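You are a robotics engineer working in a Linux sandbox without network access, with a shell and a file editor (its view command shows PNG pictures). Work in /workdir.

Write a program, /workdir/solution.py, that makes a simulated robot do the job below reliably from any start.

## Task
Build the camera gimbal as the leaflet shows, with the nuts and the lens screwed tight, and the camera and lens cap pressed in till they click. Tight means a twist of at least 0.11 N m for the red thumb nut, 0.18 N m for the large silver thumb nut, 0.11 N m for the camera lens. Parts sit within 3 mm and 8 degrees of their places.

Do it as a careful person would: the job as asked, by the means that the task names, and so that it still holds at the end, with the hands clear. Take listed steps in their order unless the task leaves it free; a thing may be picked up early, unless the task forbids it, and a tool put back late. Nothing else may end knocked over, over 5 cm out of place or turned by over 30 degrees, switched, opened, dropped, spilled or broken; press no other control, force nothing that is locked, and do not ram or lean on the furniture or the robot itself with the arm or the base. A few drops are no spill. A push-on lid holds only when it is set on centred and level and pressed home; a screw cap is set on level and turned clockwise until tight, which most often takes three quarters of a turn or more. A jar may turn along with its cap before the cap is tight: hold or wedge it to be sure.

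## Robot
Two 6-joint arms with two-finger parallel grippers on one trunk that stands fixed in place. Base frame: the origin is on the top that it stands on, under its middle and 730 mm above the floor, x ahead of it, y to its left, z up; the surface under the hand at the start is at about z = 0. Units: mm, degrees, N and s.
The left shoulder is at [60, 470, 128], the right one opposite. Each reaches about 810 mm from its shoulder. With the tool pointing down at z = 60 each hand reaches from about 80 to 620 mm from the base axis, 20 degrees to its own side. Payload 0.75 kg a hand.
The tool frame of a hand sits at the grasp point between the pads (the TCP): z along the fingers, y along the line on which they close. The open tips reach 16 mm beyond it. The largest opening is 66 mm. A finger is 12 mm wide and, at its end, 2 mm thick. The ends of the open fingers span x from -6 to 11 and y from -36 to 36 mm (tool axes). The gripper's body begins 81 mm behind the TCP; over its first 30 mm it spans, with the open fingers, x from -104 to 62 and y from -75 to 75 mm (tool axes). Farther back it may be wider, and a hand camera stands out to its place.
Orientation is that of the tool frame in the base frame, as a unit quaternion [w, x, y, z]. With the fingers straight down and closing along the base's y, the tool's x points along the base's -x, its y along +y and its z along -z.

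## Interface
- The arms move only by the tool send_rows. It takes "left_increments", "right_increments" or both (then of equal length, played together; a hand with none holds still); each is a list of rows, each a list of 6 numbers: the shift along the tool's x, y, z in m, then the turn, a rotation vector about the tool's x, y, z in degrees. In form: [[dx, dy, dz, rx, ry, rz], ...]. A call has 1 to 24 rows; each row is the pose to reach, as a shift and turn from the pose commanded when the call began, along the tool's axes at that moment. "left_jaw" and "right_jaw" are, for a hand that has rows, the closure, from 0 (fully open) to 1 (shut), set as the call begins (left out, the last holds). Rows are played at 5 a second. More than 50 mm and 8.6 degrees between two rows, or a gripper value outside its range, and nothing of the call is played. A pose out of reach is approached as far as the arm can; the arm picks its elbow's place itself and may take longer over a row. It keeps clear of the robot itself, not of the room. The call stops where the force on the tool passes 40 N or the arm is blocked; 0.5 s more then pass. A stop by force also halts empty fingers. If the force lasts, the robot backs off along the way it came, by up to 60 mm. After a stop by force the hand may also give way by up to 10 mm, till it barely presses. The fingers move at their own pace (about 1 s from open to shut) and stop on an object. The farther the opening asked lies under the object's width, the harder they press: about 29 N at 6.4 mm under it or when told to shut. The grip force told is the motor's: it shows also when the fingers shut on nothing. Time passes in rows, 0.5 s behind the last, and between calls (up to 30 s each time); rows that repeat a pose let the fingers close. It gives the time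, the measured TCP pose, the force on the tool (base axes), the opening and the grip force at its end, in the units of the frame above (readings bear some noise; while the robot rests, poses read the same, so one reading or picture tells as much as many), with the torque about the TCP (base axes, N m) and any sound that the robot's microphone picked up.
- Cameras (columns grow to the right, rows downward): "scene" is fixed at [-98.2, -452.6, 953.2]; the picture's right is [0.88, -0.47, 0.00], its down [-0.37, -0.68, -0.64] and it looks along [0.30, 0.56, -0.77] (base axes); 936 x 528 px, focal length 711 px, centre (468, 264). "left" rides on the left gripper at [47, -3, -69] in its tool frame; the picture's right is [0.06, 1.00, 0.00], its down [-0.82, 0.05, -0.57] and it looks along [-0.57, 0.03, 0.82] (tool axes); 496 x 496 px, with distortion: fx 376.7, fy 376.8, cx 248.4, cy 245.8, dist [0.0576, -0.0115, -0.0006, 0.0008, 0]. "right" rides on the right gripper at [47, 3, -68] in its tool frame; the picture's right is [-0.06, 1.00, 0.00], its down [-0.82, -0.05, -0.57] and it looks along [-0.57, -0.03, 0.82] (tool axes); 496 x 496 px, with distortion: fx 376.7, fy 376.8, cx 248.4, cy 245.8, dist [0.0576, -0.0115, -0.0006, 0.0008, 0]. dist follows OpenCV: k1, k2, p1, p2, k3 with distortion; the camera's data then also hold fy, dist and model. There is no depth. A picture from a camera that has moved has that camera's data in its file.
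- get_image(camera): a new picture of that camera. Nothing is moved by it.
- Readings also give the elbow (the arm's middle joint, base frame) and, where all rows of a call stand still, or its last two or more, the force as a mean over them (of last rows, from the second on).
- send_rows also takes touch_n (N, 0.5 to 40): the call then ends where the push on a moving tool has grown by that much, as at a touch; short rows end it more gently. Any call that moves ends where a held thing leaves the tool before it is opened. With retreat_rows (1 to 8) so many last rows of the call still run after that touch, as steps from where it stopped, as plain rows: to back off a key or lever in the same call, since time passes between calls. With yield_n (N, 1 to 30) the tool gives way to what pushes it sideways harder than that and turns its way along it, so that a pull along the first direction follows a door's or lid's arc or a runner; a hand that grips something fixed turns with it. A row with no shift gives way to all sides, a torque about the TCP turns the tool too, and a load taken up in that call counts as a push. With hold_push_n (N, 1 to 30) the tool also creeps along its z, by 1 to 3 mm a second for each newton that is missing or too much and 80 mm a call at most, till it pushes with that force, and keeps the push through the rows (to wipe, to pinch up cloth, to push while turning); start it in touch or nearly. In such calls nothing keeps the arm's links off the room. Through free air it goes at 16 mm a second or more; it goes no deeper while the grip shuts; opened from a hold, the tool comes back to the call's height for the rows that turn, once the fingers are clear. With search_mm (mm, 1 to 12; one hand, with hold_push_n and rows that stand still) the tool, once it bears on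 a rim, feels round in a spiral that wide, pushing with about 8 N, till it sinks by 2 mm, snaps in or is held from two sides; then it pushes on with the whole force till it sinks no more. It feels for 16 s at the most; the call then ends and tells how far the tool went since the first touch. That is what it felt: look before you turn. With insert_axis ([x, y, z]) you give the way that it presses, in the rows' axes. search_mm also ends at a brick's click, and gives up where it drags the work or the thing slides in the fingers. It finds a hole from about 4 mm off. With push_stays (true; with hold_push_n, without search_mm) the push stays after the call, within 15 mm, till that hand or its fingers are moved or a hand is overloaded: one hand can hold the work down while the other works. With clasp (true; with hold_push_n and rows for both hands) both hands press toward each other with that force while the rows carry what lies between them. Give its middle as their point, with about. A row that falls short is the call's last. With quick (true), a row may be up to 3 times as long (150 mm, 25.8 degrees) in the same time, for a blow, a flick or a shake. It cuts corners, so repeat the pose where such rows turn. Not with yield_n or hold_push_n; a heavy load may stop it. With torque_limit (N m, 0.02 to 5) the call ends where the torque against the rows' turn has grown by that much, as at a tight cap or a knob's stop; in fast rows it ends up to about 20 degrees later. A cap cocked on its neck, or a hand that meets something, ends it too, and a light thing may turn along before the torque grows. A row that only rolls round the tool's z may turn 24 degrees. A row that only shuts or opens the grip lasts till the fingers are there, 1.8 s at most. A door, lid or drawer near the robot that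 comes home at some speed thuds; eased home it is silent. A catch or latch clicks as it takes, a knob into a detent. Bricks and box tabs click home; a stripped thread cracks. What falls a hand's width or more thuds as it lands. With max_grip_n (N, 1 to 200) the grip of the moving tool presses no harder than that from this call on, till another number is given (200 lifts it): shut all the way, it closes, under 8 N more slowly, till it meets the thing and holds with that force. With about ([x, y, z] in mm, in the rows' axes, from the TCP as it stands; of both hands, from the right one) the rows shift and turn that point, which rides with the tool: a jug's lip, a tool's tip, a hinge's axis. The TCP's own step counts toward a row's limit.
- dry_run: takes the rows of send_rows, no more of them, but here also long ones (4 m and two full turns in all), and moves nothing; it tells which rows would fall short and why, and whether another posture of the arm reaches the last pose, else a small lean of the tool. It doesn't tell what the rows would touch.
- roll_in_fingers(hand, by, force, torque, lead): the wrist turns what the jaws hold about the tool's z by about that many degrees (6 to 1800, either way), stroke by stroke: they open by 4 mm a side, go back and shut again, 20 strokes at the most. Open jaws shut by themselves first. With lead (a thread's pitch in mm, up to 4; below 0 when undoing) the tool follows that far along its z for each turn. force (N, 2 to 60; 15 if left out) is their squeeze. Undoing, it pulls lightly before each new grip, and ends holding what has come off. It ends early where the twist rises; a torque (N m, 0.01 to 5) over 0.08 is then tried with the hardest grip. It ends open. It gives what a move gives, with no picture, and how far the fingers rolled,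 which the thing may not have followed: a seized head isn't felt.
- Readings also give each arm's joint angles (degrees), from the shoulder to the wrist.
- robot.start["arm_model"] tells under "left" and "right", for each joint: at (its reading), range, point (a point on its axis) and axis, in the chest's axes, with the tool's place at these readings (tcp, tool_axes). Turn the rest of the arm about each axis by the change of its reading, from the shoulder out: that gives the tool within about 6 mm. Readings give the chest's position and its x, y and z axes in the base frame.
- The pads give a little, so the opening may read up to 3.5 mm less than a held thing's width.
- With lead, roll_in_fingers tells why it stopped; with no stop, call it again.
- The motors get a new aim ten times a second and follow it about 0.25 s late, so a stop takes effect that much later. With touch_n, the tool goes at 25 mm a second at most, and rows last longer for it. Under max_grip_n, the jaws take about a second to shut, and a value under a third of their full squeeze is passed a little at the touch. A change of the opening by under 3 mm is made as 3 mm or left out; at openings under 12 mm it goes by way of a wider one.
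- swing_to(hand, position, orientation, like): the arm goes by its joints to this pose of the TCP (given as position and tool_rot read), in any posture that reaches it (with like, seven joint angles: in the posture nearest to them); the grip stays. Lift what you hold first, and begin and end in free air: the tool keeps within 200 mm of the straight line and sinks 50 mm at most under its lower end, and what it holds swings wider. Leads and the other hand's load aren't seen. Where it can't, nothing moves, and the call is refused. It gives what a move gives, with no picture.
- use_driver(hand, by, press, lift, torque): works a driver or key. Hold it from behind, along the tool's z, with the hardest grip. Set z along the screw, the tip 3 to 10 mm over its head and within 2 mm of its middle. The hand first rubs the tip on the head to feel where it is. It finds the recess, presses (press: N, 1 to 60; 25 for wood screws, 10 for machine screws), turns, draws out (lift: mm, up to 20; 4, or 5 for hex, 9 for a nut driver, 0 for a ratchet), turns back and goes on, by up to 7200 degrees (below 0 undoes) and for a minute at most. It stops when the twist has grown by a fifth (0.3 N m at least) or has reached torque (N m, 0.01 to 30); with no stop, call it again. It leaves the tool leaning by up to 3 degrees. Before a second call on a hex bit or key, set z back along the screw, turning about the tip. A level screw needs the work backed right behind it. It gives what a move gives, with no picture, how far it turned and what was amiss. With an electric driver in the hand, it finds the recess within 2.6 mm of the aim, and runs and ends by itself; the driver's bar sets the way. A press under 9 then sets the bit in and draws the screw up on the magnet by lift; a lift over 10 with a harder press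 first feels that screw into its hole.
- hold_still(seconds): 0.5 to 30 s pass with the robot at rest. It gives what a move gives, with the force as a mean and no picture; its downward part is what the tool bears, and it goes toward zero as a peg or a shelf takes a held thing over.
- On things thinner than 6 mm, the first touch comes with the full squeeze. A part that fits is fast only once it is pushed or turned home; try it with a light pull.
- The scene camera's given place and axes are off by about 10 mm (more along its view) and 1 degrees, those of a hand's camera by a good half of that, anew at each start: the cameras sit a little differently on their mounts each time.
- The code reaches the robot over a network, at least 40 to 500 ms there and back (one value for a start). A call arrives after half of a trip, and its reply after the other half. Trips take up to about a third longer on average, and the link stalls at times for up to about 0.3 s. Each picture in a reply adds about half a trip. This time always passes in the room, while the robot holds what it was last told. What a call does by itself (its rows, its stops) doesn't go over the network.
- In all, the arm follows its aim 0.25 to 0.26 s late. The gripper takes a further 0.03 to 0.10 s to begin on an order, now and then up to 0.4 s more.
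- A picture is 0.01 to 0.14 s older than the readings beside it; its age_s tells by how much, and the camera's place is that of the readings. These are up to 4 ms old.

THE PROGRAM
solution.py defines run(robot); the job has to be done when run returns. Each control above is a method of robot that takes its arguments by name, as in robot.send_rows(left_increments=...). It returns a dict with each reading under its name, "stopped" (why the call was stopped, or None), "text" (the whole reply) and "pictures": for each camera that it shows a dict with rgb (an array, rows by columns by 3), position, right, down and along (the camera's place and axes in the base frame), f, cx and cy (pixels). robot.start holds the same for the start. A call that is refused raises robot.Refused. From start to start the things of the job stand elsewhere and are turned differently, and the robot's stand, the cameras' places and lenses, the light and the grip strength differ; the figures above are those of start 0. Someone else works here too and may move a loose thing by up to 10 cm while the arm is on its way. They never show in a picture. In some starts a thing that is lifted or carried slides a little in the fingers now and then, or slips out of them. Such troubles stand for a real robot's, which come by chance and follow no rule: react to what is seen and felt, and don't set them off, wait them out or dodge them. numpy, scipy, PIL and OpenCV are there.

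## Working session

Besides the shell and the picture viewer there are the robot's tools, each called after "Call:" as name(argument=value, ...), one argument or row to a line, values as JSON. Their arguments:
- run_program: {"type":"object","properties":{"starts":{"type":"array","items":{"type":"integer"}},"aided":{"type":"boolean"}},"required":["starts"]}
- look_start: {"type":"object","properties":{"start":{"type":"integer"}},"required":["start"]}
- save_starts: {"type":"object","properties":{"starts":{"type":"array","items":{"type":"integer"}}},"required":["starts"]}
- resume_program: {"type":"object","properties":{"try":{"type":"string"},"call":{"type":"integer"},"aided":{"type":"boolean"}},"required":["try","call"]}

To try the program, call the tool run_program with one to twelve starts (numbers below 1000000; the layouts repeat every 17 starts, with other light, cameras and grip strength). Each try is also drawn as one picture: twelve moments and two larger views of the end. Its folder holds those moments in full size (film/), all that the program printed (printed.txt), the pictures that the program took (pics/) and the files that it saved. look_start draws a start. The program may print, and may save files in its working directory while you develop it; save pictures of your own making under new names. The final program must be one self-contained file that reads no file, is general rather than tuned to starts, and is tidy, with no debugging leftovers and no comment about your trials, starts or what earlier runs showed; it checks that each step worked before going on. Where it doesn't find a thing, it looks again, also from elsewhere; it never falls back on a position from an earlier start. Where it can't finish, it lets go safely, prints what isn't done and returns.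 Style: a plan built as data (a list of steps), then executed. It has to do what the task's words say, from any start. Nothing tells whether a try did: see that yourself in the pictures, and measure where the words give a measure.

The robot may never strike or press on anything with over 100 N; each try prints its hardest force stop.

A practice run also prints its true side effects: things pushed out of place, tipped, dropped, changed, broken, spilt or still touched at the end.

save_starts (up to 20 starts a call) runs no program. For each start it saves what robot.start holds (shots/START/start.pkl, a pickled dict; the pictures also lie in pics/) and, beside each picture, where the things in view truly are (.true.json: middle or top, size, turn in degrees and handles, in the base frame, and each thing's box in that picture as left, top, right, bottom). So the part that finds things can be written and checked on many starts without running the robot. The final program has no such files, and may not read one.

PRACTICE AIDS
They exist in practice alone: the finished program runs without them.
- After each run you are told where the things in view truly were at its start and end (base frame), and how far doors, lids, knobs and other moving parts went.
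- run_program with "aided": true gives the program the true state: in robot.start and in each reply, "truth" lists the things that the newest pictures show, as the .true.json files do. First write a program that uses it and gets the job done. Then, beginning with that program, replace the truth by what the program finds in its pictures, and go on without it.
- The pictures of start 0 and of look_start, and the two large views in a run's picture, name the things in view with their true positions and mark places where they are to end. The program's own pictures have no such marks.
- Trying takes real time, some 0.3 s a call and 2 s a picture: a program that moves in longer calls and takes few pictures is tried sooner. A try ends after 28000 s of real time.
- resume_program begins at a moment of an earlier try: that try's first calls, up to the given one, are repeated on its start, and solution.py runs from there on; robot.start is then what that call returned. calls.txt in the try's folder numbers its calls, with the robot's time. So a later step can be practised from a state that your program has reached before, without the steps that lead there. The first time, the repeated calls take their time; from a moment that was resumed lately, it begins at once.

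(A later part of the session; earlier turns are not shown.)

```bash
cd /workdir && sed -n 1480,1930p solution.py
```

```text
    tool = next((tool for tool in (frame @ inverse(arm.hold) for frame in frames)
                 if route(bench, arm, raised(tool, LIFT), [tool])), None)
    if tool is None:
        raise Setback(f"no place to put the {part.kind.name} down")
    travel(bench, arm, raised(tool, LIFT))
    arm.slide(raised(tool, 3), pace=7, touch_n=GENTLE)
    arm.feel_down(3)
    let_go(arm, approach_height(part.kind, arm.grip))
    part.frame = standing(part.frame)
    spot(bench, arm.look(), part)


def unhandiness(bench, points):
    """How far points lie outside the zone in which the builder works best."""
    offsets = points - bench.builder.shoulder
    inward = np.degrees(np.arctan2(-bench.builder.sign * offsets[..., 1], offsets[..., 0]))
    return np.maximum(abs(distances(offsets, 0) - BEST_REACH) - 60, 0) + 6 * np.maximum(abs(inward - 38) - 28, 0)


def free_places(bench, arm, costs):
    """A few frames at which an arm can put down what it holds, cheapest first; costs is a map of the cells."""
    part, rise = arm.held, approach_height(arm.held.kind, arm.grip)
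    room, obstacles = bench.room(part), bench.obstacles(part)
    wrist = apply(inverse(arm.hold), (0, 0, -HAND))
    reach = distances(CELLS, arm.shoulder)
    costs = (costs + 2 * np.maximum(reach - 540, 0) - np.minimum(room - part.kind.radius, 45)
             + bench.dice.normal(0, 4 * bench.setbacks, room.shape))
    usable = (room > 0.5 * part.kind.radius + 18) & (reach < 580 + np.hypot(*wrist[:2])) & (costs < math.inf)
    usable[1::2] = usable[:, 1::2] = False

    def best_frame(point):
        frames = [frame for frame in (pose(point, rot_z(yaw)) for yaw in range(0, 360, 20))
                  if room[cell_of(apply(frame, part.kind.cloud))].min() > 18]
        frames = bench.ranked(frames, lambda frame: awkwardness(
            arm, frame @ inverse(arm.hold), rise, arm.grip.width + 12, obstacles))
        return next((frame for frame in frames if can_be_righted(bench, Part(part.kind, frame), obstacles)), None)

    points = CELLS[usable][np.argsort(costs[usable])]
    frames = (frame for frame in map(best_frame, [*points[:80], *points[80:1200:7]]) if frame is not None)
    return (frame for frame in itertools.islice(frames, 6)
            if any(ways(bench, arm, raised(frame @ inverse(arm.hold), LIFT))))


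def relay(bench, part, costs):
    """Moves a part to a cheaper place on the table, with the arm that has to lean its hand least."""
    posture = part.kind.upright if part.kind.askew else part.kind
    for grips, lean, arm in itertools.product((part.kind.grips, part.kind.spare), LEANS, bench.arms):
        for grasp in grasps(bench, arm, part, grips, lean):
            if carry(bench, arm, part, grasp, costs, posture, np.eye(4)):
                return
    raise Setback(f"neither hand can move the {part.kind.name}")


def carry(bench, arm, part, grasp, costs, posture, tumble):
    """Takes a part and puts it down in a posture, if there is a place for it; tells whether there was."""
    tool, before = grasp_pose(part.frame, grasp), part.kind
    loaded = arm.imagine(raised(tool, LIFT), part, inverse(tool) @ part.frame @ tumble, grasp.grip)
    part.kind = posture
    place = next(free_places(bench, loaded, costs), None)
    part.kind = before
    if place is None:
        return False
    known = list(bench.parts)
    next(look_round(bench, [arm], place[:3, 3]), None)
    if bench.parts != known:
        raise Setback("parts have been moved")
    pick_up(bench, arm, part, grasp)
    part.kind, arm.hold = posture, arm.hold @ tumble
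    put_down(bench, arm, itertools.chain([place], free_places(bench, arm, costs)))
    return True


def turn_over(bench, part):
    """Gives a toppled part a quarter turn toward upright or, with no room for that, moves it into the open."""
    roomy = -bench.room(part)
    for arm in bench.arms:
        for grasp in grasps(bench, arm, part, part.kind.grips, -TURNING_LEAN):
            tumble = pose(rotation=rot_z(grasp.yaw)) @ part.kind.tumble
            if carry(bench, arm, part, grasp, unhandiness(bench, CELLS) / 3 + roomy, part.kind.righted, tumble):
                return
    relay(bench, part, np.where(distances(CELLS, part.middle) > 30, unhandiness(bench, CELLS) / 3 + roomy, math.inf))


def locate(bench, kind):
    """The handiest part of a kind; before all, one that has fallen onto the gimbal."""
    if not any(part.kind.upright is kind for part in bench.parts) and not search(bench, kind):
        raise Setback(f"the {kind.name} is nowhere to be seen")
    parts = [part for part in bench.parts if part.kind.upright is kind]
    return bench.ranked(parts, lambda part: unhandiness(bench, part.middle) / 13 - 1000 * (part.frame[2, 3] > 3))[0]


def fetch(bench, kind):
    """Takes a part into the builder's upright hand, by way of handier places where need be."""
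    part, costs = locate(bench, kind), unhandiness(bench, CELLS)
    for _ in range(8):
        if part.kind is not kind:
            turn_over(bench, part)
            continue
        for grasp in grasps(bench, bench.builder, part, kind.grips, 0):
            return pick_up(bench, bench.builder, part, grasp)
        elsewhere = (distances(CELLS, part.middle) > 30) & (costs <= max(costs[cell_of(part.middle)] - 30, 0))
        relay(bench, part, np.where(elsewhere, costs, math.inf))
    raise Setback(f"the {kind.name} can't be brought within reach")


def choose_site(bench, base):
    """The place at which to build: handy, clear of tall things, and with few parts to be moved away."""
    tall = np.zeros_like(bench.open_mat)
    fixed = bench.obstacles(*bench.parts)
    tall[cell_of(fixed[(fixed[:, 2] > 100) & (fixed[:, 2] < 150)])] = True
    reach, headroom = distances(CELLS, bench.builder.shoulder), CELL * distance_transform_edt(~tall)
    costs = (abs(reach - BEST_REACH) / 2 + unhandiness(bench, CELLS)
             + 3 * sum(np.maximum(short, 0) for short in (315 - reach, 215 - headroom, 250 - CELLS[..., 0]))
             + sum((20 + part.kind.radius / 2) * in_the_way(part, CELLS) for part in bench.parts if part is not base))
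    costs[bench.room(*bench.parts) < 110] = math.inf
    return CELLS[np.unravel_index(costs.argmin(), costs.shape)]


def in_the_way(part, site):
    """Whether a part lies on a site, or so far back that a leaning hand needs the site to get at it."""
    behind = max(0, 180 - part.middle[0])
    return distances(site, part.middle + [behind, 0, 0]) < 108 + part.kind.radius + 0.8 * behind


def set_up_site(bench):
    """Puts the mounting plate where the builder can work all round it."""
    base, handy = locate(bench, BASE), unhandiness(bench, CELLS)
    if base.kind is not BASE:
        turn_over(bench, base)
    site = choose_site(bench, base)
    offsets = distances(CELLS, site)
    for part in [part for part in bench.parts if part is not base and in_the_way(part, site)]:
        relay(bench, part, np.where(offsets > 135 + part.kind.radius, handy, math.inf))
    for _ in range(4):
        if distances(base.middle, site) < 22:
            return
        relay(bench, base, np.where(offsets < distances(base.middle, site) - 10, 3 * offsets, math.inf))
    raise Setback("the mounting plate can't be brought to a free place")


# ---------------------------------------------------------------- mounting

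# Where a part goes on the mounting plate: its axis, the heights of its foot at which it can catch,
# and the one at which it comes to rest. The hand aims by the edges inside mark, which it sees from
# peek (ahead, aside and above); with no peek the part hides them, and the hand looks beforehand.
Fitting = namedtuple("Fitting", "name kind at entries rest mark peek")
AIMS = [(0, 0), (0, 0), (0.9, 0), (-0.9, 0), (0, 0.9), (0, -0.9)]


def column(at, radius, foot):
    return lathe([(radius, foot), (radius, 200)], at, 16)


def find_axis(bench, view, at, mark, swing=6):
    """The frame on the table under a place of the gimbal, as the edges inside mark show it."""
    gimbal, wide = bench.gimbal, np.ptp(mark.corners[:, 0]) > 60
    spot(bench, view, gimbal, 6, swing, at)
    found = fit(view, gimbal.kind.solids, gimbal.frame, (1, 1, 0, 0, 0, 2 * wide), blockers=view.load,
                pivot=gimbal.frame @ pose((*at, 0)), focus=mark)
    return standing((found.frame if found.quality > FAIR_FIT else gimbal.frame) @ pose((*at, 0)))


def hand_over(bench, at, height, roll=0):
    """The pose of the builder's upright hand with its fingertips over a place of the gimbal."""
    point = apply(bench.gimbal.frame, (*at, height + TIPS[2]))
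    return pose(point, tool_rotation(bench.builder.bearing(point)[1] + roll))


def inspect(bench, at, height, mark):
    """Looks down at a place of the gimbal with the empty hand."""
    locate(bench, bench.gimbal.kind)
    make_way_for(bench, bench.builder)
    travel(bench, bench.builder, hand_over(bench, at, height), opening=FULL_OPENING)
    return find_axis(bench, bench.builder.look(), at, mark)


def surroundings(bench, fitting, level):
    """What stands round a part on the gimbal, above a level."""
    obstacles, axis = bench.obstacles(bench.builder.held), apply(bench.gimbal.frame, (*fitting.at, 0))
    return obstacles[(distances(obstacles, axis) > fitting.kind.grips[0].width / 2 + 2) & (obstacles[:, 2] > level + 1)]


def best_turn(bench, fitting):
    """The turn about its axis with which the held part is set on most easily."""
    arm, grip = bench.builder, fitting.kind.grips[0]
    seat, obstacles = bench.gimbal.frame @ pose((*fitting.at, fitting.rest)), surroundings(bench, fitting, fitting.rest)
    turns = bench.ranked([pose(rotation=rot_z(yaw)) for yaw in range(0, 360, fitting.kind.period or 10)],
                         lambda each: awkwardness(arm, seat @ each @ inverse(arm.hold), 50, grip.width + 12, obstacles))
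    if not turns:
        raise Setback(f"no room for the hand to fit the {fitting.name}")
    return turns[0]


def foot_height(arm):
    return (arm.tool @ arm.hold)[2, 3]


def feel_in(arm, tool, entry, rest):
    """Lowers the held part past a rim on its way to rest; tool is the pose with its foot on that rim."""
    joints = arm.joints_to(tool)
    hover = arm.tool_at(joints - arm.shoulder_step(joints, 2))
    arm.slide(raised(hover, 1), pace=6)
    arm.settle(hover, arm.hold[:3, 3])
    arm.dip(foot_height(arm) - entry + 2)
    for attempt in range(3):
        if attempt:
            arm.wiggle()
        arm.dip(2.2)
        if foot_height(arm) < max(entry - 3, rest + 1.2):
            return True
        if attempt and foot_height(arm) > entry - 0.3:
            break
    return False


def confirm(bench, fitting, swing=6):
    """Checks, from more sides where need be, that a fitted part is at its place."""
    arm, fitted = bench.builder, bench.stack[fitting.name]
    others = BASE.solids + [solid for part in bench.stack.values() if part is not fitted for solid in part.solids()]
    for side in (None, 0, 70, -70):
        if side is not None:
            above = hand_over(bench, fitting.at, bench.gimbal.kind.height + 30, side)
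            travel(bench, arm, above, opening=FULL_OPENING)
        view = arm.look()
        spot(bench, view, bench.gimbal, 6, swing, fitting.at)
        place = bench.gimbal.frame @ fitted.frame
        blockers = moved(others, bench.gimbal.frame)
        found = fit(view, fitted.kind.solids, place, (0.5, 0.5, 0.5, 0, 0, 0), blockers=blockers)
        if (found.quality > FAIR_FIT and np.linalg.norm((found.frame - place)[:3, 3]) < 2.5
                and strangeness(view, Part(fitted.kind, place), view.free()) < OTHER_COLOUR):
            return
    bench.enter(fitting.name, None)
    bench.parts.append(Part(fitted.kind, place))
    bench.lose(bench.parts[-1])
    raise Setback(f"the {fitting.name} is not at its place")


def lower_onto(bench, fitting, axis):
    """Slides the held part down onto its place; axis is that place if it can't be seen past the part."""
    arm, top, turned = bench.builder, fitting.entries[0], best_turn(bench, fitting)
    (ahead, aside, above), leeway = fitting.peek or (0, 0, 25), max(3.5, (fitting.entries[-1] - fitting.rest) / 6)
    for aim in AIMS if fitting.peek else AIMS[:2]:
        over = bench.gimbal.frame @ pose((*fitting.at, top + above)) @ turned @ inverse(arm.hold)
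        travel(bench, arm, over @ pose((-ahead, aside, 0)))
        view = arm.look()
        check_hold(bench, view)
        if fitting.peek:
            axis = find_axis(bench, view, fitting.at, fitting.mark)
        goal = axis @ turned @ inverse(arm.hold) @ pose((*aim, 0))
        if ahead or aside:
            arm.slide(raised(goal, top + 15))
        entered = all(feel_in(arm, raised(goal, entry), entry, fitting.rest) for entry in fitting.entries)
        if entered and foot_height(arm) > fitting.rest + 3:
            arm.slide(raised(goal, fitting.rest + 1), pace=6)
        down = entered and arm.feel_down(5) and abs(foot_height(arm) - fitting.rest) < leeway
        if down or not grips_well(arm, arm.grip):  # what slips out here may well land in its place
            return Part(fitting.kind, pose((*fitting.at, fitting.rest)) @ turned)
        arm.slide(raised(goal, top + 10), pace=8)
    raise Setback(f"the {fitting.name} won't go on")


def set_on(bench, fitting):
    """Fetches a part, slides it onto its place and lets go."""
    arm = bench.builder
    locate(bench, bench.gimbal.kind)
    if fitting.name not in bench.stack:
        axis = None if fitting.peek else inspect(bench, fitting.at, fitting.entries[0] + 50, fitting.mark)
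        fetch(bench, fitting.kind)
        bench.enter(fitting.name, lower_onto(bench, fitting, axis))
        bench.parts.remove(arm.held)
        let_go(arm, 50)
    else:
        inspect(bench, fitting.at, bench.gimbal.kind.height + 30, fitting.mark)
    confirm(bench, fitting)


def free_sweep(bench, fitting, tool, opening):
    """The pose from which the last joint can turn farthest with the hand clear, and the angle at which it ends."""
    arm, body = bench.builder, fingers(opening) + HOUSING
    obstacles = surroundings(bench, fitting, tool[2, 3] - TIPS[2] - 4)
    joints, rolls = arm.joints_to(tool), np.arange(-156, 157, 3)
    clear = {roll: clearance(arm.tool_at(np.r_[joints[:5], roll]), body, obstacles) > 1.5 for roll in rolls}
    spans = [list(span) for fine, span in itertools.groupby(rolls, clear.get) if fine]
    sweep = min(spans, key=lambda span: abs(np.mean(span)) - 10 * len(span), default=[])
    if len(sweep) < 10:
        raise Setback(f"no room to turn the {fitting.name}")
    return arm.tool_at(np.r_[joints[:5], sweep[0]]), sweep[-1]


def wrench(arm, last, torque):
    """Turns on in small steps against the twist; gives the twist that was kept up."""
    twists = [0.0, 0.0]
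    while arm.aim[5] < last and len(twists) < 14 and min(twists[-2:]) < torque + 0.08:
        arm.send([[0, 0, 0, 0, 0, 4]] * 2)
        twists.append(arm.twist)
    return max(min(twists[-2:]), np.mean(twists[-4:]))


def screw_tight(bench, fitting, seat, pitch, torque):
    """Runs a part down its thread stroke by stroke, bearing on it so that the gimbal stays, and tightens it."""
    arm, kind, grip = bench.builder, fitting.kind, fitting.kind.grips[0]
    opening, mark = grip.width + 7, column(fitting.at, kind.radius + 1, seat)
    height, snug = bench.stack[fitting.name].frame[2, 3], False

    def stroke_at(axis):
        tool = pose(axis[:3, 3] + [0, 0, max(height, seat) + grip.tips[2] + TIPS[2]], tool_rotation(0))
        return free_sweep(bench, fitting, tool, opening)

    start, last = stroke_at(inspect(bench, fitting.at, bench.gimbal.kind.height + 30, mark))
    travel(bench, arm, raised(start, kind.height + 15), opening=opening)
    arm.slide(start, pace=7)
    while height > seat - 3 * pitch:
        start, last = stroke_at(find_axis(bench, arm.look(), fitting.at, mark, 30 if snug else 8))
        arm.settle(start, TIPS * [0, 0, 1], within=0.6)
        if not squeeze(arm, grip):
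            raise Setback(f"the fingers missed the {fitting.name}")
        arm.bear_down(12)
        first, pace = arm.joints[5], 23 if height > seat + 1.5 * pitch else 14
        if snug:
            twist = wrench(arm, last, torque)
            tight, snug = twist > torque + 0.05, twist > 0.08
        else:
            tight, snug = False, bool(arm.spin(last, pace, torque_limit=0.1)["stopped"]) or arm.twist > 0.09
        height -= pitch * max(arm.joints[5] - first, 10) / 360
        arm.relax()
        if tight and height > (seat + fitting.rest) / 2:
            raise Setback(f"the {fitting.name} binds before it is down")
        bench.enter(fitting.name, Part(kind, pose((*fitting.at, seat if tight else max(height, seat)))))
        if tight:
            arm.set_jaws(opening + 2)
            arm.slide(raised(arm.tool, 50), pace=9)
            return confirm(bench, fitting, 30)
        arm.spin(first, wait=3, opening=opening)
    raise Setback(f"the {fitting.name} turns without getting tight")


def press_home(bench, fitting, seat, opening):
    """Presses a part down with the fingertips, harder and harder, till it clicks."""
    arm, kind = bench.builder, fitting.kind
    top = fitting.rest + kind.solids[0].corners[:, 2].max()
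    axis = inspect(bench, fitting.at, top + 40, column(fitting.at, kind.radius + 1, fitting.rest))
    tool = min((axis @ pose((0, 0, top), tool_rotation(yaw)) @ pose(-TIPS) for yaw in (90, 270)),
               key=lambda each: abs(arm.joints_to(each)[5]))
    travel(bench, arm, raised(tool, 25), opening=opening)
    arm.slide(raised(tool, 4), pace=6)
    arm.settle(raised(tool, 2), within=0.8)
    arm.feel_down(4)
    for force in (10, 15, 20, 24, 28, 31, 34):
        clicked = arm.clicked
        if arm.bear_down(force)["stopped"] or clicked:
            break
    arm.slide(raised(tool, 40), pace=7)
    if not arm.clicked:
        raise Setback(f"the {fitting.name} did not click")
    bench.enter(fitting.name, Part(kind, pose((*fitting.at, seat))))
    confirm(bench, fitting)


# ---------------------------------------------------------------- the plan

Step = namedtuple("Step", "text action arguments")
MIDDLE = (0, 0)
TRIES = 12


def slide_on(*fitting):
    return [Step(f"put on the {fitting[0]}", set_on, [Fitting(*fitting)])]


def screw_on(*fitting, seat, pitch, torque):
    tighten = Step(f"tighten the {fitting[0]}", screw_tight, [Fitting(*fitting), seat, pitch, torque])
    return slide_on(*fitting) + [tighten]


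def press_in(*fitting, seat, opening):
    press = Step(f"press the {fitting[0]} home", press_home, [Fitting(*fitting), seat, opening])
    return slide_on(*fitting) + [press]


def make_plan():
    corners = list(enumerate(STUDS, 1))
    plan = [Step("find the parts", survey, []), Step("set out the mounting plate", set_up_site, [])]
    for number, at in corners:
        plan += slide_on(f"blue damper {number}", BLUE, at, [47], 6, column(at, 2.8, 7), (0, 0, 33))
    plan += slide_on("floating plate", FLOAT, MIDDLE, [47], 22, column(MIDDLE, 64, 23), None)
    for number, at in corners:
        plan += slide_on(f"white damper {number}", WHITE, at, [47], 26, column(at, 2.8, 27), (0, 0, 33))
    for number, at in corners:
        plan += screw_on(f"red thumb nut {number}", RED, at, [47], 42.5, column(at, 10, 32), (0, 0, 38),
                         seat=38, pitch=0.8, torque=0.11)
    plan += slide_on("pan motor", MOTOR, MIDDLE, [51.5, 45.5], 26, column(MIDDLE, 8, 27), (20, 0, 45))
    plan += slide_on("yoke", YOKE, MIDDLE, [62, 51.5], 46, column(MIDDLE, 22, 27), (20, 0, 45))
    plan += screw_on("silver thumb nut", SILVER, MIDDLE, [62], 59.2, column(MIDDLE, 4.5, 53), (0, 0, 55),
                     seat=52, pitch=1.25, torque=0.18)
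    plan += press_in("camera", CAMERA, MIDDLE, [92], 77, column(MIDDLE, 51, 53), (0, 55, 40),
                     seat=76, opening=38)
    plan += screw_on("lens", LENS, MIDDLE, [120], 116.7, column(MIDDLE, 13, 113), (20, 0, 45),
                     seat=114, pitch=0.8, torque=0.11)
    plan += press_in("lens cap", CAP, MIDDLE, [144], 138.6, column(MIDDLE, 19, 115), (20, 0, 45),
                     seat=137.5, opening=16)
    return plan


def free_hands(bench):
    """Brings both hands, empty, up and out of the way; what they still hold goes back near where it stood."""
    for arm in sorted(bench.arms, key=lambda arm: arm.tool[2, 3]):
        arm.relax()
        arm.adrift, part = True, arm.held
        if part and arm.opening < 0.4 * arm.grip.width:
            part.frame, arm.held = standing(arm.tool), None
        if not arm.held:
            arm.set_jaws(min(FULL_OPENING, arm.opening + 8))
        if arm.tool[2, 3] < 180:
            arm.slide(backed(arm.tool, 50), pace=8)
        if arm.held:
            places = free_places(bench, arm, distances(CELLS, arm.source[:3, 3]))
            put_down(bench, arm, itertools.chain(places, [arm.source] * (part.kind is part.kind.upright)))
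        if part:
            bench.lose(part)


def attempt(bench, step, failures):
    """Does a step, afresh after each setback; tells whether it got done."""
    for bench.setbacks in range(TRIES):
        try:
            if bench.setbacks:
                free_hands(bench)
                round_up(bench)
            step.action(bench, *step.arguments)
            return True
        except failures as failure:
            print(f"{step.text}: {failure}")
    return False


def withdraw(bench):
    free_hands(bench)
    for arm in bench.arms:
        park(bench, arm)


def run(robot):
    bench, plan, failures = Bench(robot), make_plan(), (Setback, robot.Refused, ValueError)
    undone = list(itertools.dropwhile(lambda step: attempt(bench, step, failures), plan))
    attempt(bench, Step("take the hands away", withdraw, []), failures)
    print("Not done: " + "; ".join(step.text for step in undone) if undone else "The gimbal is built.")
```

View /workdir/runs/057_start121/film.png

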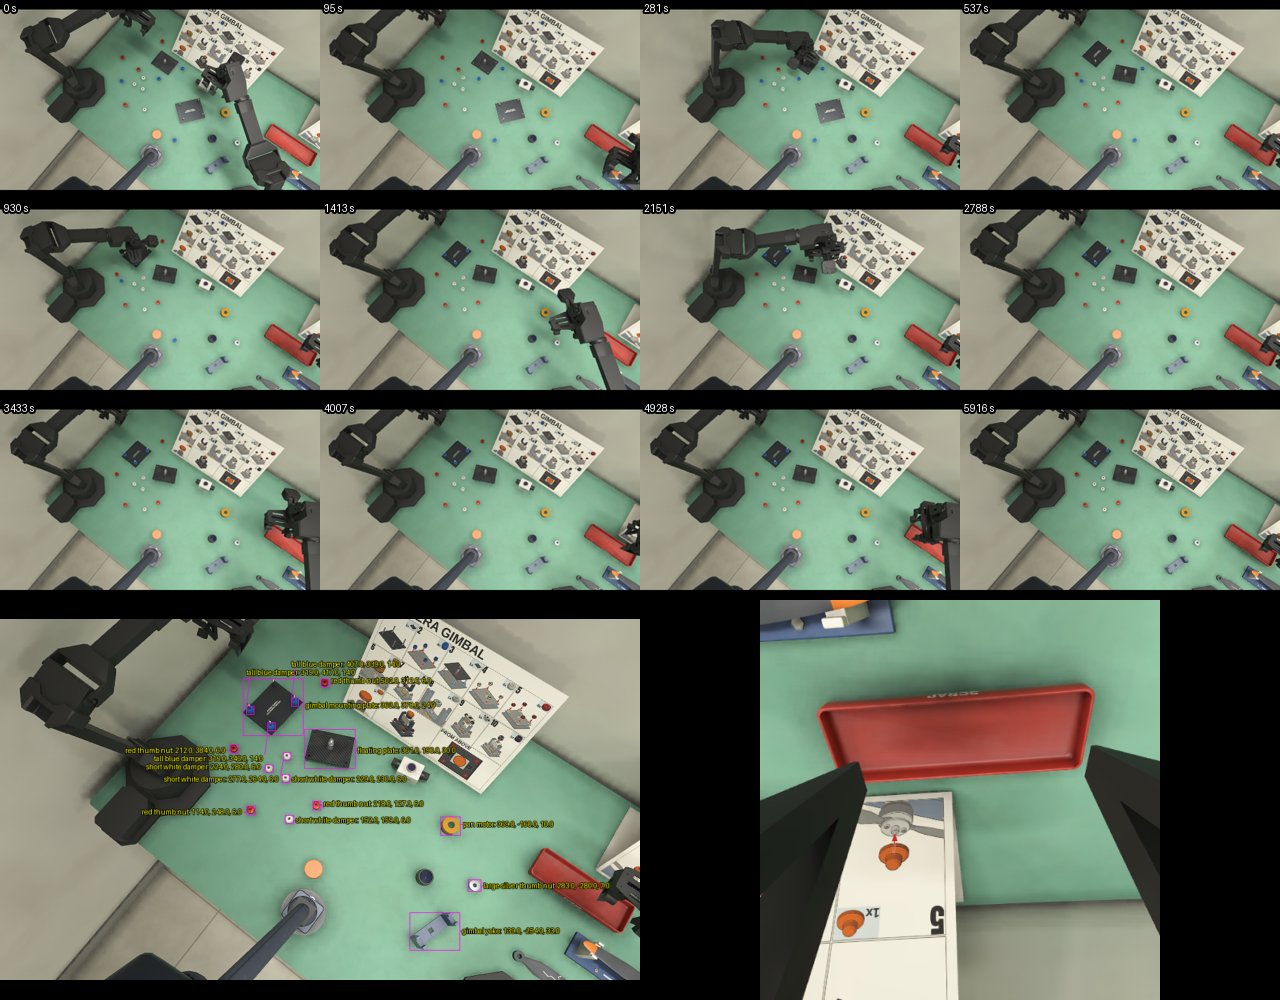

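```bash
cd /workdir && ls runs/057_start114 && head -5 runs/057_start114/calls.txt && grep -n -i "refus\|farther" runs/057_start114/calls.txt | head; wc -l runs/057_start114/calls.txt; cat runs/057_start114/printed.txt
```

```text
calls.txt
film
film.png
pics
printed.txt
solution.py
1 0.8 s swing_to
2 2.4 s send_rows
3 3.2 s swing_to
4 7.8 s send_rows
5 9.1 s send_rows
1764 runs/057_start114/calls.txt
set out the mounting plate: parts have been moved
tighten the silver thumb nut: row 1 steps farther than a row can; nothing moved
tighten the silver thumb nut: row 1 steps farther than a row can; nothing moved
tighten the silver thumb nut: row 1 steps farther than a row can; nothing moved
put on the lens: the fingers missed the lens
The gimbal is built.
```

```bash
cd /workdir && cat dev/dbg.py dev/e23.py dev/mk.sh dev/rp.py; ls dev
```

```text
# ======================= dev only
import pickle, os, time, json, sys, traceback
np.set_printoptions(suppress=True,precision=2,linewidth=220)
cv2.setNumThreads(1)
class Counter:
    def __init__(s,robot,n=0): s.r=robot; s.start=robot.start; s.Refused=robot.Refused; s.n=n; s.last=robot.start; s.truth=robot.start.get('truth')
    def __getattr__(s,name):
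        f=getattr(s.r,name)
        def g(**kw):
            s.n+=1; out=f(**kw)
            if name=='dry_run':
                if 'fall short' in out['text']: say('  dry',out['text'][:200].replace('\n',' '))
                return out
            if name!='get_image': s.last=out
            elif out.get('truth'): s.truth=out['truth']
            t=[l for l in out['text'].split('\n') if 'out of reach' in l or l and not l.startswith(('left','right','chest','clock','truth','stops so far'))] if name!='get_image' else []
            if t: say('  >',name,{k:v for k,v in kw.items() if 'incr' not in k and k not in('position','orientation','like')},[l[:230] for l in t])
            return out
        return g
DBG={'robot':None,'n':0}
def say(*a):
    with open('log.txt','a') as f: print(f"[{DBG['robot'].n} {DBG['robot'].last['clock']:.0f}s]",*a,file=f)
def state(arm,tag=''):
    r=DBG['robot'].last; say(tag,'tcp',arm.tool[:3,3],'tilt %.1f'%tilt_of(arm.tool),'q6 %.0f'%arm.joints[5],'w',arm.opening,'Fz',arm.push,'Mz',arm.twist,*(['part',(arm.tool@arm.hold)[:3,3]] if arm.held else []))
def true(name,near=None):
    T=[t for t in DBG['robot'].truth or [] if name in t['name']]
    if near is not None and T: T=[min(T,key=lambda t:np.linalg.norm(np.array(t['centre'])-near))]
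    return [(t['centre'],t['yaw'],t['tilt'],t['foot_top_z']) for t in T]
_fit=fit
def fit(view,solids,frame,spread,steps=None,blockers=(),pivot=None,focus=None):
    f=_fit(view,solids,frame,spread,steps,blockers,pivot,focus); who=sys._getframe(1).f_code.co_name; n=DBG['robot'].n
    if who in('sightings','<genexpr>'): return f
    c=np.zeros(3) if pivot is None or who=='check_hold' else apply(inverse(frame),pivot[:3,3])
    say('  fit',who,'q %.2f n %d'%(f.quality,f.samples),'at',apply(f.frame,c),'moved',apply(f.frame,c)-apply(frame,c),turn_vector(f.frame[:3,:3]@frame[:3,:3].T).round(1))
    if DBG.get('im',(0,))[0] is not view: DBG['im']=(view,cv2.resize((255*(view.rgb[:,:,::-1]/255.)**.7).astype(np.uint8),None,fx=2,fy=2,interpolation=cv2.INTER_CUBIC),[0])
    _,im,k=DBG['im']; P=view.outline(moved(solids,f.frame),view.fingers()+list(blockers))[0]
    if focus is not None: P=P[focus.moved(f.frame).distance(P)<0]
    for u in view.project(P): cv2.circle(im,tuple(np.round((u*2+.5)*8).astype(int)),10,[(0,255,255),(255,255,0),(255,0,255),(0,255,0)][k[0]%4],-1,cv2.LINE_AA,3)
    k[0]+=1; os.makedirs('fits',exist_ok=True); cv2.imwrite(f'fits/{n:04d}.jpg',im,[cv2.IMWRITE_JPEG_QUALITY,85])
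    return f
def watch(owner,name,show):
    g=getattr(owner,name) if owner else globals()[name]
    def h(*a,**k):
        n=DBG['robot'].n; r=g(*a,**k); show(a,r,DBG['robot'].n-n); return r
    setattr(owner,name,h) if owner else globals().__setitem__(name,h)
watch(Arm,'settle',lambda a,r,n:say('  settle',n,r))
watch(Arm,'dip',lambda a,r,n:state(a[0],'  dip %.1f went %.1f'%(a[1],r)))
watch(Arm,'wiggle',lambda a,r,n:state(a[0],'  wiggle'))
watch(Arm,'feel_down',lambda a,r,n:state(a[0],'  feel_down %s %d'%(r,n)))
watch(Arm,"spin",lambda a,r,n:len(a)>2 and state(a[0],"  spin"))
watch(None,'wrench',lambda a,r,n:state(a[0],'  wrench %.3f %s'%(r,[l[5][2] for l in LOG[-n+1:]])))
watch(None,'pick_up',lambda a,r,n:state(a[1],' picked %s by %s lean %d at %s'%(a[2].kind.name,a[1].side,a[3].lean,a[2].frame[:2,3].round())))
watch(None,'put_down',lambda a,r,n:say(' put down'))
watch(None,'choose_site',lambda a,r,n:say(' site',r,'base',a[1].middle))
watch(None,'search',lambda a,r,n:say(' search done',a[1].name,r,n))
watch(None,'calibrate',lambda a,r,n:say(' calib',*[x.errors for x in a[0]],*([np.array([apply(x.tool_at(q),TIPS)[2] for x,q in a[5]])] if len(a)>5 else [])))
watch(None,'survey',lambda a,r,n:say(' parts',[(p.kind.name,*p.frame[:2,3].round().astype(int).tolist()) for p in a[0].parts],'missing',[k.name for k in a[0].missing]))
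KINDS={k.name:k for k in KIT}
class Pk(pickle.Pickler):
    def persistent_id(s,o):
        if o is DBG['robot']: return 'robot'
        if o is BASE.grips: return 'grips'
        if isinstance(o,Kind) and KINDS.get(o.name) is o: return o.name
        if isinstance(o,type) and o.__name__ in globals() and o.__module__==__name__: return 'class '+o.__name__
class Un(pickle.Unpickler):
    def persistent_load(s,k): return DBG['robot'] if k=='robot' else BASE.grips if k=='grips' else globals()[k[6:]] if k.startswith('class ') else KINDS[k]
def save_state(bench,extra=None):
    os.makedirs('ck',exist_ok=True); n=DBG['robot'].n
    with open(f'ck/{n}.pkl','wb') as f: Pk(f).dump((n,bench,extra))
    say('CHECKPOINT',extra,'cpu %.0f'%time.process_time())
def load_state(path):
    DBG['robot'].n,bench,extra=Un(open(path,'rb')).load(); return bench,extra
LOG=[]
_send=Arm.send
def send(self,rows,opening=None,**o):
    r=_send(self,rows,opening,**o); s=self.side
    LOG.append((DBG['robot'].n,s,self.aim.copy(),self.joints.copy(),r.get(s+'_mean force',r[s+'_force']),r[s+'_moment'],self.way.copy(),self.opening,r['stopped']))
    return r
Arm.send=send
def dump(): pickle.dump(LOG,open('sends.pkl','wb'))
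def begin(robot,ck=None):
    robot=DBG['robot']=Counter(robot)
    if not ck: return Bench(robot),None
    run,n=ck.split('/'); import glob
    return load_state(glob.glob(f'/workdir/runs/{run}*/ck/{n}.pkl')[0])
_print=print
def print(*a,**k):
    if 'file' in k: return _print(*a,**k)
    say('PRINT',*a); _print(*a)
def play(bench,first=None,last=None,tries=4):
    global TRIES; TRIES=tries
    plan=make_plan(); names=[s.text for s in plan]; F=(Setback,DBG['robot'].Refused)
    try:
        for step in plan[names.index(first)+1 if first else 0:names.index(last)+1 if last else None]:
            say('STEP',step.text)
            if not attempt(bench,step,F): print('GAVE UP',step.text); break
            save_state(bench,step.text); dump()
        else:
            if not last: attempt(bench,Step('away',withdraw,[]),F); print('DONE')
    except Exception: print(traceback.format_exc()[-700:])
    dump()
_ls=load_state
def load_state(path):
    b,e=_ls(path)
    for a in b.arms: [a.__dict__.setdefault(k,v) for k,v in dict(adrift=True,clicked=False,source=None,posture=DBG['robot'].start[a.side+'_joint angles']).items()]
    return b,e
def restack(bench,done):
    plan=make_plan(); names=[s.text for s in plan]; bench.stack={}
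    for s in plan[2:names.index(done)+1]:
        f=s.arguments[0]; bench.enter(f.name,Part(f.kind,pose((*f.at,f.rest if len(s.arguments)==1 else s.arguments[1]))))
_begin=begin
def begin(robot,ck=None):
    b,d=_begin(robot,ck)
    if d and b.stack: restack(b,d)
    return b,d

NAMES={'mounting plate':'mounting plate','silver thumb nut':'silver','camera':'survey camera','lens':'camera lens'}
_check_hold=check_hold
def check_hold(bench,view):
    arm=view.arm; k=arm.held.kind; was=view.tool@arm.hold; pivot=view.tool@pose(TIPS)
    f=_fit(view,k.solids,was,(4,0.5,4,2,10,3*(k.period>0)),grid((6,1),0,(6,2),0,(18,6),0),pivot=pivot)
    say('  HOLD',k.name,'q %.2f'%f.quality,difference(pivot,f.frame@inverse(was)@pivot).round(1),'w',arm.opening,'est',apply(was,(0,0,k.height/2)).round(1),'true',true(NAMES.get(k.name,k.name),was[:3,3]))
    _check_hold(bench,view)
def tilt_of(frame): return math.degrees(math.acos(min(1.0, abs(frame[2, 2]))))
_ls2=load_state
def load_state(path):
    b,e=_ls2(path)
    for k,v in dict(strays=[],setbacks=0,dice=np.random.default_rng(1)).items(): b.__dict__.setdefault(k,v)
    for a in b.arms: a.__dict__.setdefault('grip',None)
    return b,e
def keep(view,tag):
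    os.makedirs('views',exist_ok=True); v=copy.copy(view); v.forget(); v.__dict__.pop('bare',None); a=copy.copy(view.arm); a.held=a.grip=None; v.arm=a
    with open(f"views/{DBG['robot'].n:04d}.pkl",'wb') as f: Pk(f).dump((v,DBG['robot'].truth,tag,[(p.kind.upright.name,pname(p.kind),p.frame) for p in DBG['bench'].parts] if 'bench' in DBG else []))
def pname(k): return k.name+('/%d'%k.upright.postures.index(k) if k is not k.upright and k in k.upright.postures else '')
_take=take_stock
def take_stock(bench,views,seen):
    n=len(bench.parts); _take(bench,views,seen)
    if len(views)==1:
        keep(views[0],'search')
        for p in bench.parts[n:]: say('  found',pname(p.kind),p.middle.round(),'yaw %.0f'%yaw_of(p.frame),'true',true(NAMES.get(p.kind.name,p.kind.name),p.middle))
POSTURES={pname(p):p for k in KIT for p in k.postures}
KINDS.update(POSTURES)
def _pid(s,o):
    if o is DBG['robot']: return 'robot'
    if o is BASE.grips: return 'grips'
    if isinstance(o,Kind) and KINDS.get(pname(o)) is o: return pname(o)
    if isinstance(o,type) and o.__name__ in globals() and o.__module__==__name__: return 'class '+o.__name__
Pk.persistent_id=_pid
START=int(os.getcwd().split('start')[-1]) if 'start' in os.getcwd() else -1
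_off=off_colour
def off_colour(view,kind,mask):
    r=_off(view,kind,mask); who=sys._getframe(1).f_code.co_name
    if who=='strangeness': who=sys._getframe(2).f_code.co_name
    if who!='sightings' and (r>0.75 or who=='check_way_up'): say('  colour',who,pname(kind),'%.2f'%r,view.tints[mask&~view.bare].mean(0))
    return r
_cwu=check_way_up
def check_way_up(view,part,blockers):
    keep(view,'way up %s %s'%(pname(part.kind),part.frame[:2,3])); say('  way up?',pname(part.kind),true(NAMES.get(part.kind.name,part.kind.name),part.middle)); _cwu(view,part,blockers)
def run(robot):
    bench,done=begin(robot,None); DBG['bench']=bench
    play(bench,None,None,8)
#!/bin/bash
# usage: dev/mk.sh extra dev files...   (no arguments: the final program)
cd /workdir; cat src/*.py "$@" > solution.py; python3 -m py_compile solution.py
# views from a run's own pictures, with the calibration of another run of the same start
from vw import *
import json
from PIL import Image
def bench_of(run):
    f=min(glob.glob(f'/workdir/runs/{run}/ck/*.pkl'),key=lambda p:int(os.path.basename(p)[:-4])); return Un(open(f,'rb')).load()[1]
def view_of(b,png,opening=66):
    d=json.load(open(png[:-4]+'.json')); d=d.get('camera',d) if 'position' not in d else d
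    arm=b.arms[0 if 'left' in png else 1]
    cam=pose(d['position'],nearest_rotation(np.array([d['right'],d['down'],d['along']]).T))
    arm.joints=joints_for(cam@inverse(pose([47,-3*arm.sign,-68.5],arm.camera_turn)),arm.shoulder); arm.opening=opening; arm.held=None
    return View(arm,dict(d,rgb=np.array(Image.open(png).convert('RGB'))))
ba0.pkl
ba10.pkl
ba6.pkl
base.py
bench0.pkl
bench1.pkl
bench2.pkl
bench3.pkl
bench4.pkl
bench5.pkl
bench6.pkl
bench7.pkl
bench8.pkl
cal0.pkl
cal4.pkl
ctx.sh
dbg.py
e.py
e1.py
e10.py
e11.py
e12.py
e13.py
e14.py
e15.py
e16.py
e17.py
e18.py
e19.py
e2.py
e20.py
e21.py
e22.py
e23.py
e24.py
e25.py
e26.py
e27.py
e28.py
e29.py
e3.py
e4.py
e5.py
e6.py
e7.py
e8.py
e9.py
ed.py
fake.py
final_v1.py
final_v2.py
go.sh
lag.pkl
lg.sh
lib0.py
mk.sh
mont.py
obs0.pkl
obs1.pkl
obs2.pkl
obs3.pkl
obs4.pkl
obs5.pkl
obs6.pkl
obs7.pkl
obs8.pkl
par.txt
plot.py
post.py
ps.py
rec.py
rec2.py
replay.py
rp.py
show.py
src_ctx10
src_ctx3
src_ctx5
src_ctx6
src_ctx7
src_ctx8
src_ctx9
stats.py
sv.py
t.py
t1.py
t10.py
t11.py
t12.py
t13.py
t14.py
t15.py
t16.py
t17.py
t18.py
t19.py
t2.py
t20.py
t21.py
t22.py
t23.py
t24.py
t25.py
t26.py
t27.py
t28.py
t29.py
t3.py
t30.py
t31.py
t32.py
t33.py
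t34.py
t4.py
t40.py
t41.py
t42.py
t43.py
t44.py
t45.py
t46.py
t47.py
t48.py
t49.py
t4g.py
t5.py
t50.py
t51.py
t6.py
t7.py
t8.py
t9.py
views0.pkl
vis0.py
vw.py
wr.py
x0.py
x1.py
xarm.py
```

```bash
cd /workdir && awk '{printf "%s:%s:%s ", $1,$2,substr($4,1,3)} END{print ""}' runs/057_start114/calls.txt | tr ' ' '\n' | sed -n 1330,1620p | tr '\n' ' '; ls runs/057_start114/pics | grep png | tail -60 | tr '\n' ' '; cat dev/ps.py
```

```text
1330:2140.2:sen 1331:2141.2:sen 1332:2143.4:sen 1333:2143.5:get 1334:2146.2:sen 1335:2147.8:sen 1336:2149.4:sen 1337:2150.9:sen 1338:2152.3:sen 1339:2153.9:sen 1340:2155.7:sen 1341:2156.6:sen 1342:2158.8:sen 1343:2158.9:get 1344:2161.6:sen 1345:2163.2:sen 1346:2164.4:sen 1347:2165.9:sen 1348:2167.7:sen 1349:2168.7:sen 1350:2170.9:sen 1351:2171.0:get 1352:2173.7:sen 1353:2175.3:sen 1354:2176.4:sen 1355:2178.0:sen 1356:2179.8:sen 1357:2180.8:sen 1358:2183.0:sen 1359:2183.0:get 1360:2185.7:sen 1361:2187.3:sen 1362:2188.5:sen 1363:2190.0:sen 1364:2191.8:sen 1365:2192.8:sen 1366:2195.0:sen 1367:2195.0:get 1368:2197.8:sen 1369:2199.3:sen 1370:2200.9:sen 1371:2202.5:sen 1372:2204.1:sen 1373:2205.2:sen 1374:2206.8:sen 1375:2208.6:sen 1376:2209.6:sen 1377:2211.8:sen 1378:2211.8:get 1379:2214.6:sen 1380:2216.1:sen 1381:2217.3:sen 1382:2218.9:sen 1383:2221.5:sen 1384:2222.4:sen 1385:2224.6:sen 1386:2224.7:get 1387:2227.4:sen 1388:2229.0:sen 1389:2230.2:sen 1390:2231.8:sen 1391:2232.9:sen 1392:2233.9:sen 1393:2236.1:sen 1394:2236.3:get 1395:2238.4:swi 1396:2240.0:sen 1397:2241.6:sen 1398:2242.7:sen 1399:2244.3:sen 1400:2245.3:sen 1401:2246.3:sen 1402:2247.2:sen 1403:2248.2:sen 1404:2249.2:sen 1405:2250.2:sen 1406:2251.2:sen 1407:2252.1:sen 1408:2253.1:sen 1409:2254.1:sen 1410:2255.1:sen 1411:2256.0:sen 1412:2257.0:sen 1413:2258.2:sen 1414:2260.2:sen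 1415:2260.2:get 1416:2261.2:dry 1417:2264.3:sen 1418:2264.4:dry 1419:2264.5:dry 1420:2264.6:dry 1421:2265.4:swi 1422:2269.6:sen 1423:2269.6:get 1424:2269.8:dry 1425:2274.4:sen 1426:2274.5:get 1427:2277.3:sen 1428:2278.9:sen 1429:2280.5:sen 1430:2282.1:sen 1431:2283.7:sen 1432:2285.0:sen 1433:2285.1:dry 1434:2285.2:dry 1435:2289.4:sen 1436:2291.4:sen 1437:2293.0:sen 1438:2294.5:sen 1439:2295.7:sen 1440:2297.7:sen 1441:2297.8:get 1442:2298.1:dry 1443:2302.7:sen 1444:2302.8:dry 1445:2302.9:dry 1446:2307.5:sen 1447:2307.6:get 1448:2310.4:sen 1449:2312.0:sen 1450:2313.6:sen 1451:2315.2:sen 1452:2316.6:sen 1453:2316.9:dry 1454:2322.3:sen 1455:2326.3:sen 1456:2326.4:get 1457:2329.2:sen 1458:2330.4:sen 1459:2332.0:sen 1460:2333.5:sen 1461:2335.1:sen 1462:2336.7:sen 1463:2337.9:sen 1464:2339.4:sen 1465:2341.0:sen 1466:2342.2:sen 1467:2344.2:sen 1468:2344.3:get 1469:2345.1:dry 1470:2348.2:sen 1471:2348.3:get 1472:2349.7:dry 1473:2350.7:sen 1474:2352.2:sen 1475:2353.8:sen 1476:2355.4:sen 1477:2357.0:sen 1478:2358.6:sen 1479:2360.2:sen 1480:2361.7:sen 1481:2363.3:sen 1482:2364.9:sen 1483:2366.5:sen 1484:2368.1:sen 1485:2369.6:sen 1486:2371.2:sen 1487:2372.8:sen 1488:2375.2:sen 1489:2375.3:get 1490:2376.2:dry 1491:2377.8:sen 1492:2377.9:dry 1493:2378.0:dry 1494:2378.1:dry 1495:2382.5:sen 1496:2382.6:get 1497:2382.8:dry 1498:2385.6:sen 1499:2385.7:get 1500:2388.2:sen 1501:2389.7:sen 1502:2391.3:sen 1503:2392.7:sen 1504:2392.8:dry 1505:2392.9:dry 1506:2395.8:sen 1507:2397.8:sen 1508:2399.4:sen 1509:2401.0:sen 1510:2402.2:sen 1511:2404.0:sen 1512:2404.0:get 1513:2404.3:dry 1514:2408.9:sen 1515:2409.0:dry 1516:2409.1:dry 1517:2413.7:sen 1518:2413.7:get 1519:2417.8:sen 1520:2419.4:sen 1521:2421.0:sen 1522:2422.6:sen 1523:2424.1:sen 1524:2425.7:sen 1525:2427.4:sen 1526:2428.9:sen 1527:2430.6:sen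 1528:2432.2:sen 1529:2433.8:sen 1530:2435.4:sen 1531:2437.0:sen 1532:2438.5:sen 1533:2440.2:sen 1534:2441.8:sen 1535:2443.4:sen 1536:2444.9:sen 1537:2446.5:sen 1538:2448.1:sen 1539:2449.7:sen 1540:2451.4:sen 1541:2452.4:sen 1542:2453.4:sen 1543:2454.2:swi 1544:2456.4:sen 1545:2457.3:sen 1546:2458.5:sen 1547:2458.6:dry 1548:2458.7:dry 1549:2462.1:sen 1550:2462.2:get 1551:2463.2:dry 1552:2468.6:sen 1553:2471.4:sen 1554:2471.5:dry 1555:2471.6:dry 1556:2472.4:swi 1557:2476.8:sen 1558:2476.8:get 1559:2478.0:dry 1560:2482.4:sen 1561:2482.5:dry 1562:2482.6:dry 1563:2482.7:dry 1564:2488.1:sen 1565:2489.3:sen 1566:2489.3:get 1567:2489.5:dry 1568:2491.5:sen 1569:2491.6:get 1570:2494.3:sen 1571:2495.9:sen 1572:2497.5:sen 1573:2498.9:sen 1574:2499.0:dry 1575:2499.0:dry 1576:2502.4:sen 1577:2504.9:sen 1578:2506.5:sen 1579:2508.1:sen 1580:2509.6:sen 1581:2511.2:sen 1582:2512.4:sen 1583:2514.2:sen 1584:2514.2:get 1585:2514.8:dry 1586:2518.8:sen 1587:2518.9:dry 1588:2519.0:dry 1589:2519.1:dry 1590:2523.6:sen 1591:2523.7:get 1592:2523.9:dry 1593:2527.0:sen 1594:2527.1:get 1595:2530.0:sen 1596:2531.5:sen 1597:2533.1:sen 1598:2534.7:sen 1599:2536.3:sen 1600:2537.9:sen 1601:2539.2:sen 1602:2539.3:dry 1603:2539.4:dry 1604:2545.0:sen 1605:2546.4:sen 1606:2549.1:sen 1607:2550.7:sen 1608:2552.3:sen 1609:2553.8:sen 1610:2555.4:sen 1611:2556.6:sen 1612:2558.4:sen 1613:2558.5:get 1614:2558.8:dry 1615:2564.2:sen 1616:2565.5:sen 1617:2565.6:dry 1618:2565.7:dry 1619:2569.9:sen 1620:2570.0:get 485_left.png 503_left.png 507_left.png 516_left.png 538_left.png 542_left.png 553_left.png 569_left.png 572_left.png 577_left.png 586_left.png 593_left.png 602_left.png 615_left.png 629_left.png 640_left.png 649_left.png 660_left.png 673_left.png 678_left.png 685_left.png 697_left.png 700_left.png 704_left.png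 711_left.png 718_left.png 727_left.png 734_left.png 741_left.png 749_left.png 758_left.png 765_left.png 783_left.png 788_left.png 796_left.png 806_left.png 809_left.png 813_left.png 820_left.png 827_left.png 835_left.png 842_left.png 851_left.png 858_left.png 868_left.png 888_left.png 893_left.png 897_left.png 915_left.png 919_left.png 927_left.png 938_left.png 941_left.png 945_left.png 952_left.png 960_left.png 968_left.png 977_left.png 989_left.png 996_left.png # sheet of a run's own pictures: python3 dev/ps.py RUN first last [cols]
import sys,glob,os,cv2,numpy as np
run,a,b=sys.argv[1],int(sys.argv[2]),int(sys.argv[3]); cols=int(sys.argv[4]) if len(sys.argv)>4 else 6
fs=sorted((int(os.path.basename(f).split('_')[0]),f) for f in glob.glob(f'runs/{run}/pics/*.png'))
ims=[]
for n,f in fs:
    if a<=n<=b:
        s=1500//cols; im=cv2.resize((255*(cv2.imread(f)/255.)**.7).astype(np.uint8),(s,s),interpolation=cv2.INTER_AREA); cv2.putText(im,os.path.basename(f)[:-4],(3,14),0,.5,(0,255,255),1); ims.append(im)
ims+=[np.zeros_like(ims[0])]*(-len(ims)%cols)
cv2.imwrite('view/a.png',np.vstack([np.hstack(ims[i:i+cols]) for i in range(0,len(ims),cols)]))
```

```bash
cd /workdir && awk '{printf "%s:%s:%s ", $1,$2,substr($4,1,3)} END{print ""}' runs/057_start114/calls.txt | tr ' ' '\n' | sed -n 1215,1332p | tr '\n' ' '; python3 dev/ps.py 057_start114 1225 1420 7
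```

```text
1215:1968.0:sen 1216:1969.6:sen 1217:1970.8:sen 1218:1972.4:sen 1219:1973.7:sen 1220:1974.7:sen 1221:1976.7:sen 1222:1976.8:get 1223:1979.5:sen 1224:1980.7:sen 1225:1982.3:sen 1226:1983.7:sen 1227:1984.7:sen 1228:1986.8:sen 1229:1986.9:get 1230:1989.7:sen 1231:1990.8:sen 1232:1992.4:sen 1233:1994.2:sen 1234:1995.2:sen 1235:1997.4:sen 1236:1997.4:get 1237:2000.2:sen 1238:2001.4:sen 1239:2003.0:sen 1240:2004.3:sen 1241:2005.3:sen 1242:2007.5:sen 1243:2007.6:get 1244:2010.3:sen 1245:2011.5:sen 1246:2013.0:sen 1247:2014.4:sen 1248:2015.4:sen 1249:2017.6:sen 1250:2017.6:get 1251:2019.8:sen 1252:2021.0:sen 1253:2021.8:swi 1254:2024.0:sen 1255:2025.0:sen 1256:2026.1:sen 1257:2026.2:dry 1258:2030.4:sen 1259:2030.5:get 1260:2031.9:dry 1261:2036.1:sen 1262:2037.8:sen 1263:2037.9:get 1264:2040.1:sen 1265:2041.3:sen 1266:2042.0:swi 1267:2044.2:sen 1268:2045.2:sen 1269:2046.4:sen 1270:2046.5:dry 1271:2050.7:sen 1272:2050.7:get 1273:2052.1:dry 1274:2056.5:sen 1275:2058.1:sen 1276:2058.1:get 1277:2060.3:sen 1278:2061.5:sen 1279:2062.2:swi 1280:2064.4:sen 1281:2065.4:sen 1282:2066.6:sen 1283:2066.7:dry 1284:2070.8:sen 1285:2070.9:get 1286:2072.2:dry 1287:2076.4:sen 1288:2078.0:sen 1289:2078.0:get 1290:2080.7:sen 1291:2081.9:sen 1292:2083.5:sen 1293:2084.9:sen 1294:2085.8:sen 1295:2088.0:sen 1296:2088.1:get 1297:2090.8:sen 1298:2092.0:sen 1299:2093.6:sen 1300:2094.9:sen 1301:2095.9:sen 1302:2098.1:sen 1303:2098.2:get 1304:2100.9:sen 1305:2102.1:sen 1306:2103.6:sen 1307:2105.4:sen 1308:2106.4:sen 1309:2108.6:sen 1310:2108.6:get 1311:2111.3:sen 1312:2112.5:sen 1313:2114.1:sen 1314:2115.9:sen 1315:2116.9:sen 1316:2119.1:sen 1317:2119.1:get 1318:2121.9:sen 1319:2123.4:sen 1320:2125.0:sen 1321:2126.2:sen 1322:2127.8:sen 1323:2129.6:sen 1324:2130.5:sen 1325:2132.7:sen 1326:2132.8:get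 1327:2135.5:sen 1328:2136.9:sen 1329:2138.5:sen 1330:2140.2:sen 1331:2141.2:sen 1332:2143.4:sen 
```

```bash
cd /workdir && ls runs/057_start121/pics | grep png | sort -n | awk -F_ '{printf "%s%s ",$1,substr($2,1,1)}' | cut -c1-900; echo; python3 dev/ps.py 057_start121 150 470 7; ls runs/057_start121/film
```

```text
000l 000r 000s 008l 012l 015l 019l 023l 026l 030l 034l 038l 042l 045l 049l 053l 057l 061l 065l 070l 074l 077r 081r 084r 088r 091r 095r 099r 103r 106r 110r 113r 117r 120r 124r 127r 131r 136r 139r 188l 191l 210l 216l 219l 235l 241l 244l 254l 260l 264l 277l 281l 292l 296l 301l 306l 312l 317l 321l 326l 330l 334l 338l 342l 348l 353l 358l 363l 369l 373l 380r 388l 392l 396l 400l 404l 409l 413l 418l 427r 435l 443r 447r 453l 457l 465r 473l 478l 483l 489r 497l 504r 508r 512r 516r 521r 526r 530r 534r 539r 543r 547r 552r 556r 563r 568r 572r 576r 580r 584r 588r 593r 597r 601r 605r 609r 613r 617r 623l 636l 655l 660l 663l 681l 685l 694l 708l 714l 717l 737l 741l 749l 763l 767l 771l 776l 780l 785l 789l 795l 800l 804l 808l 812l 816l 820l 826l 831l 837r 845l 849l 853l 857l 862l 866l 870l 875l 881l 885l 893r 898r 904l 908l 912l 917l 925r 933l 940r 947l 952l 958r 963r 968r 973r 978r 983r 987r 992r 996r 1000r

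00_0s.png
01_95s.png
02_281s.png
03_537s.png
04_930s.png
05_1413s.png
06_2151s.png
07_2788s.png
08_3433s.png
09_4007s.png
10_4928s.png
11_5916s.png
```

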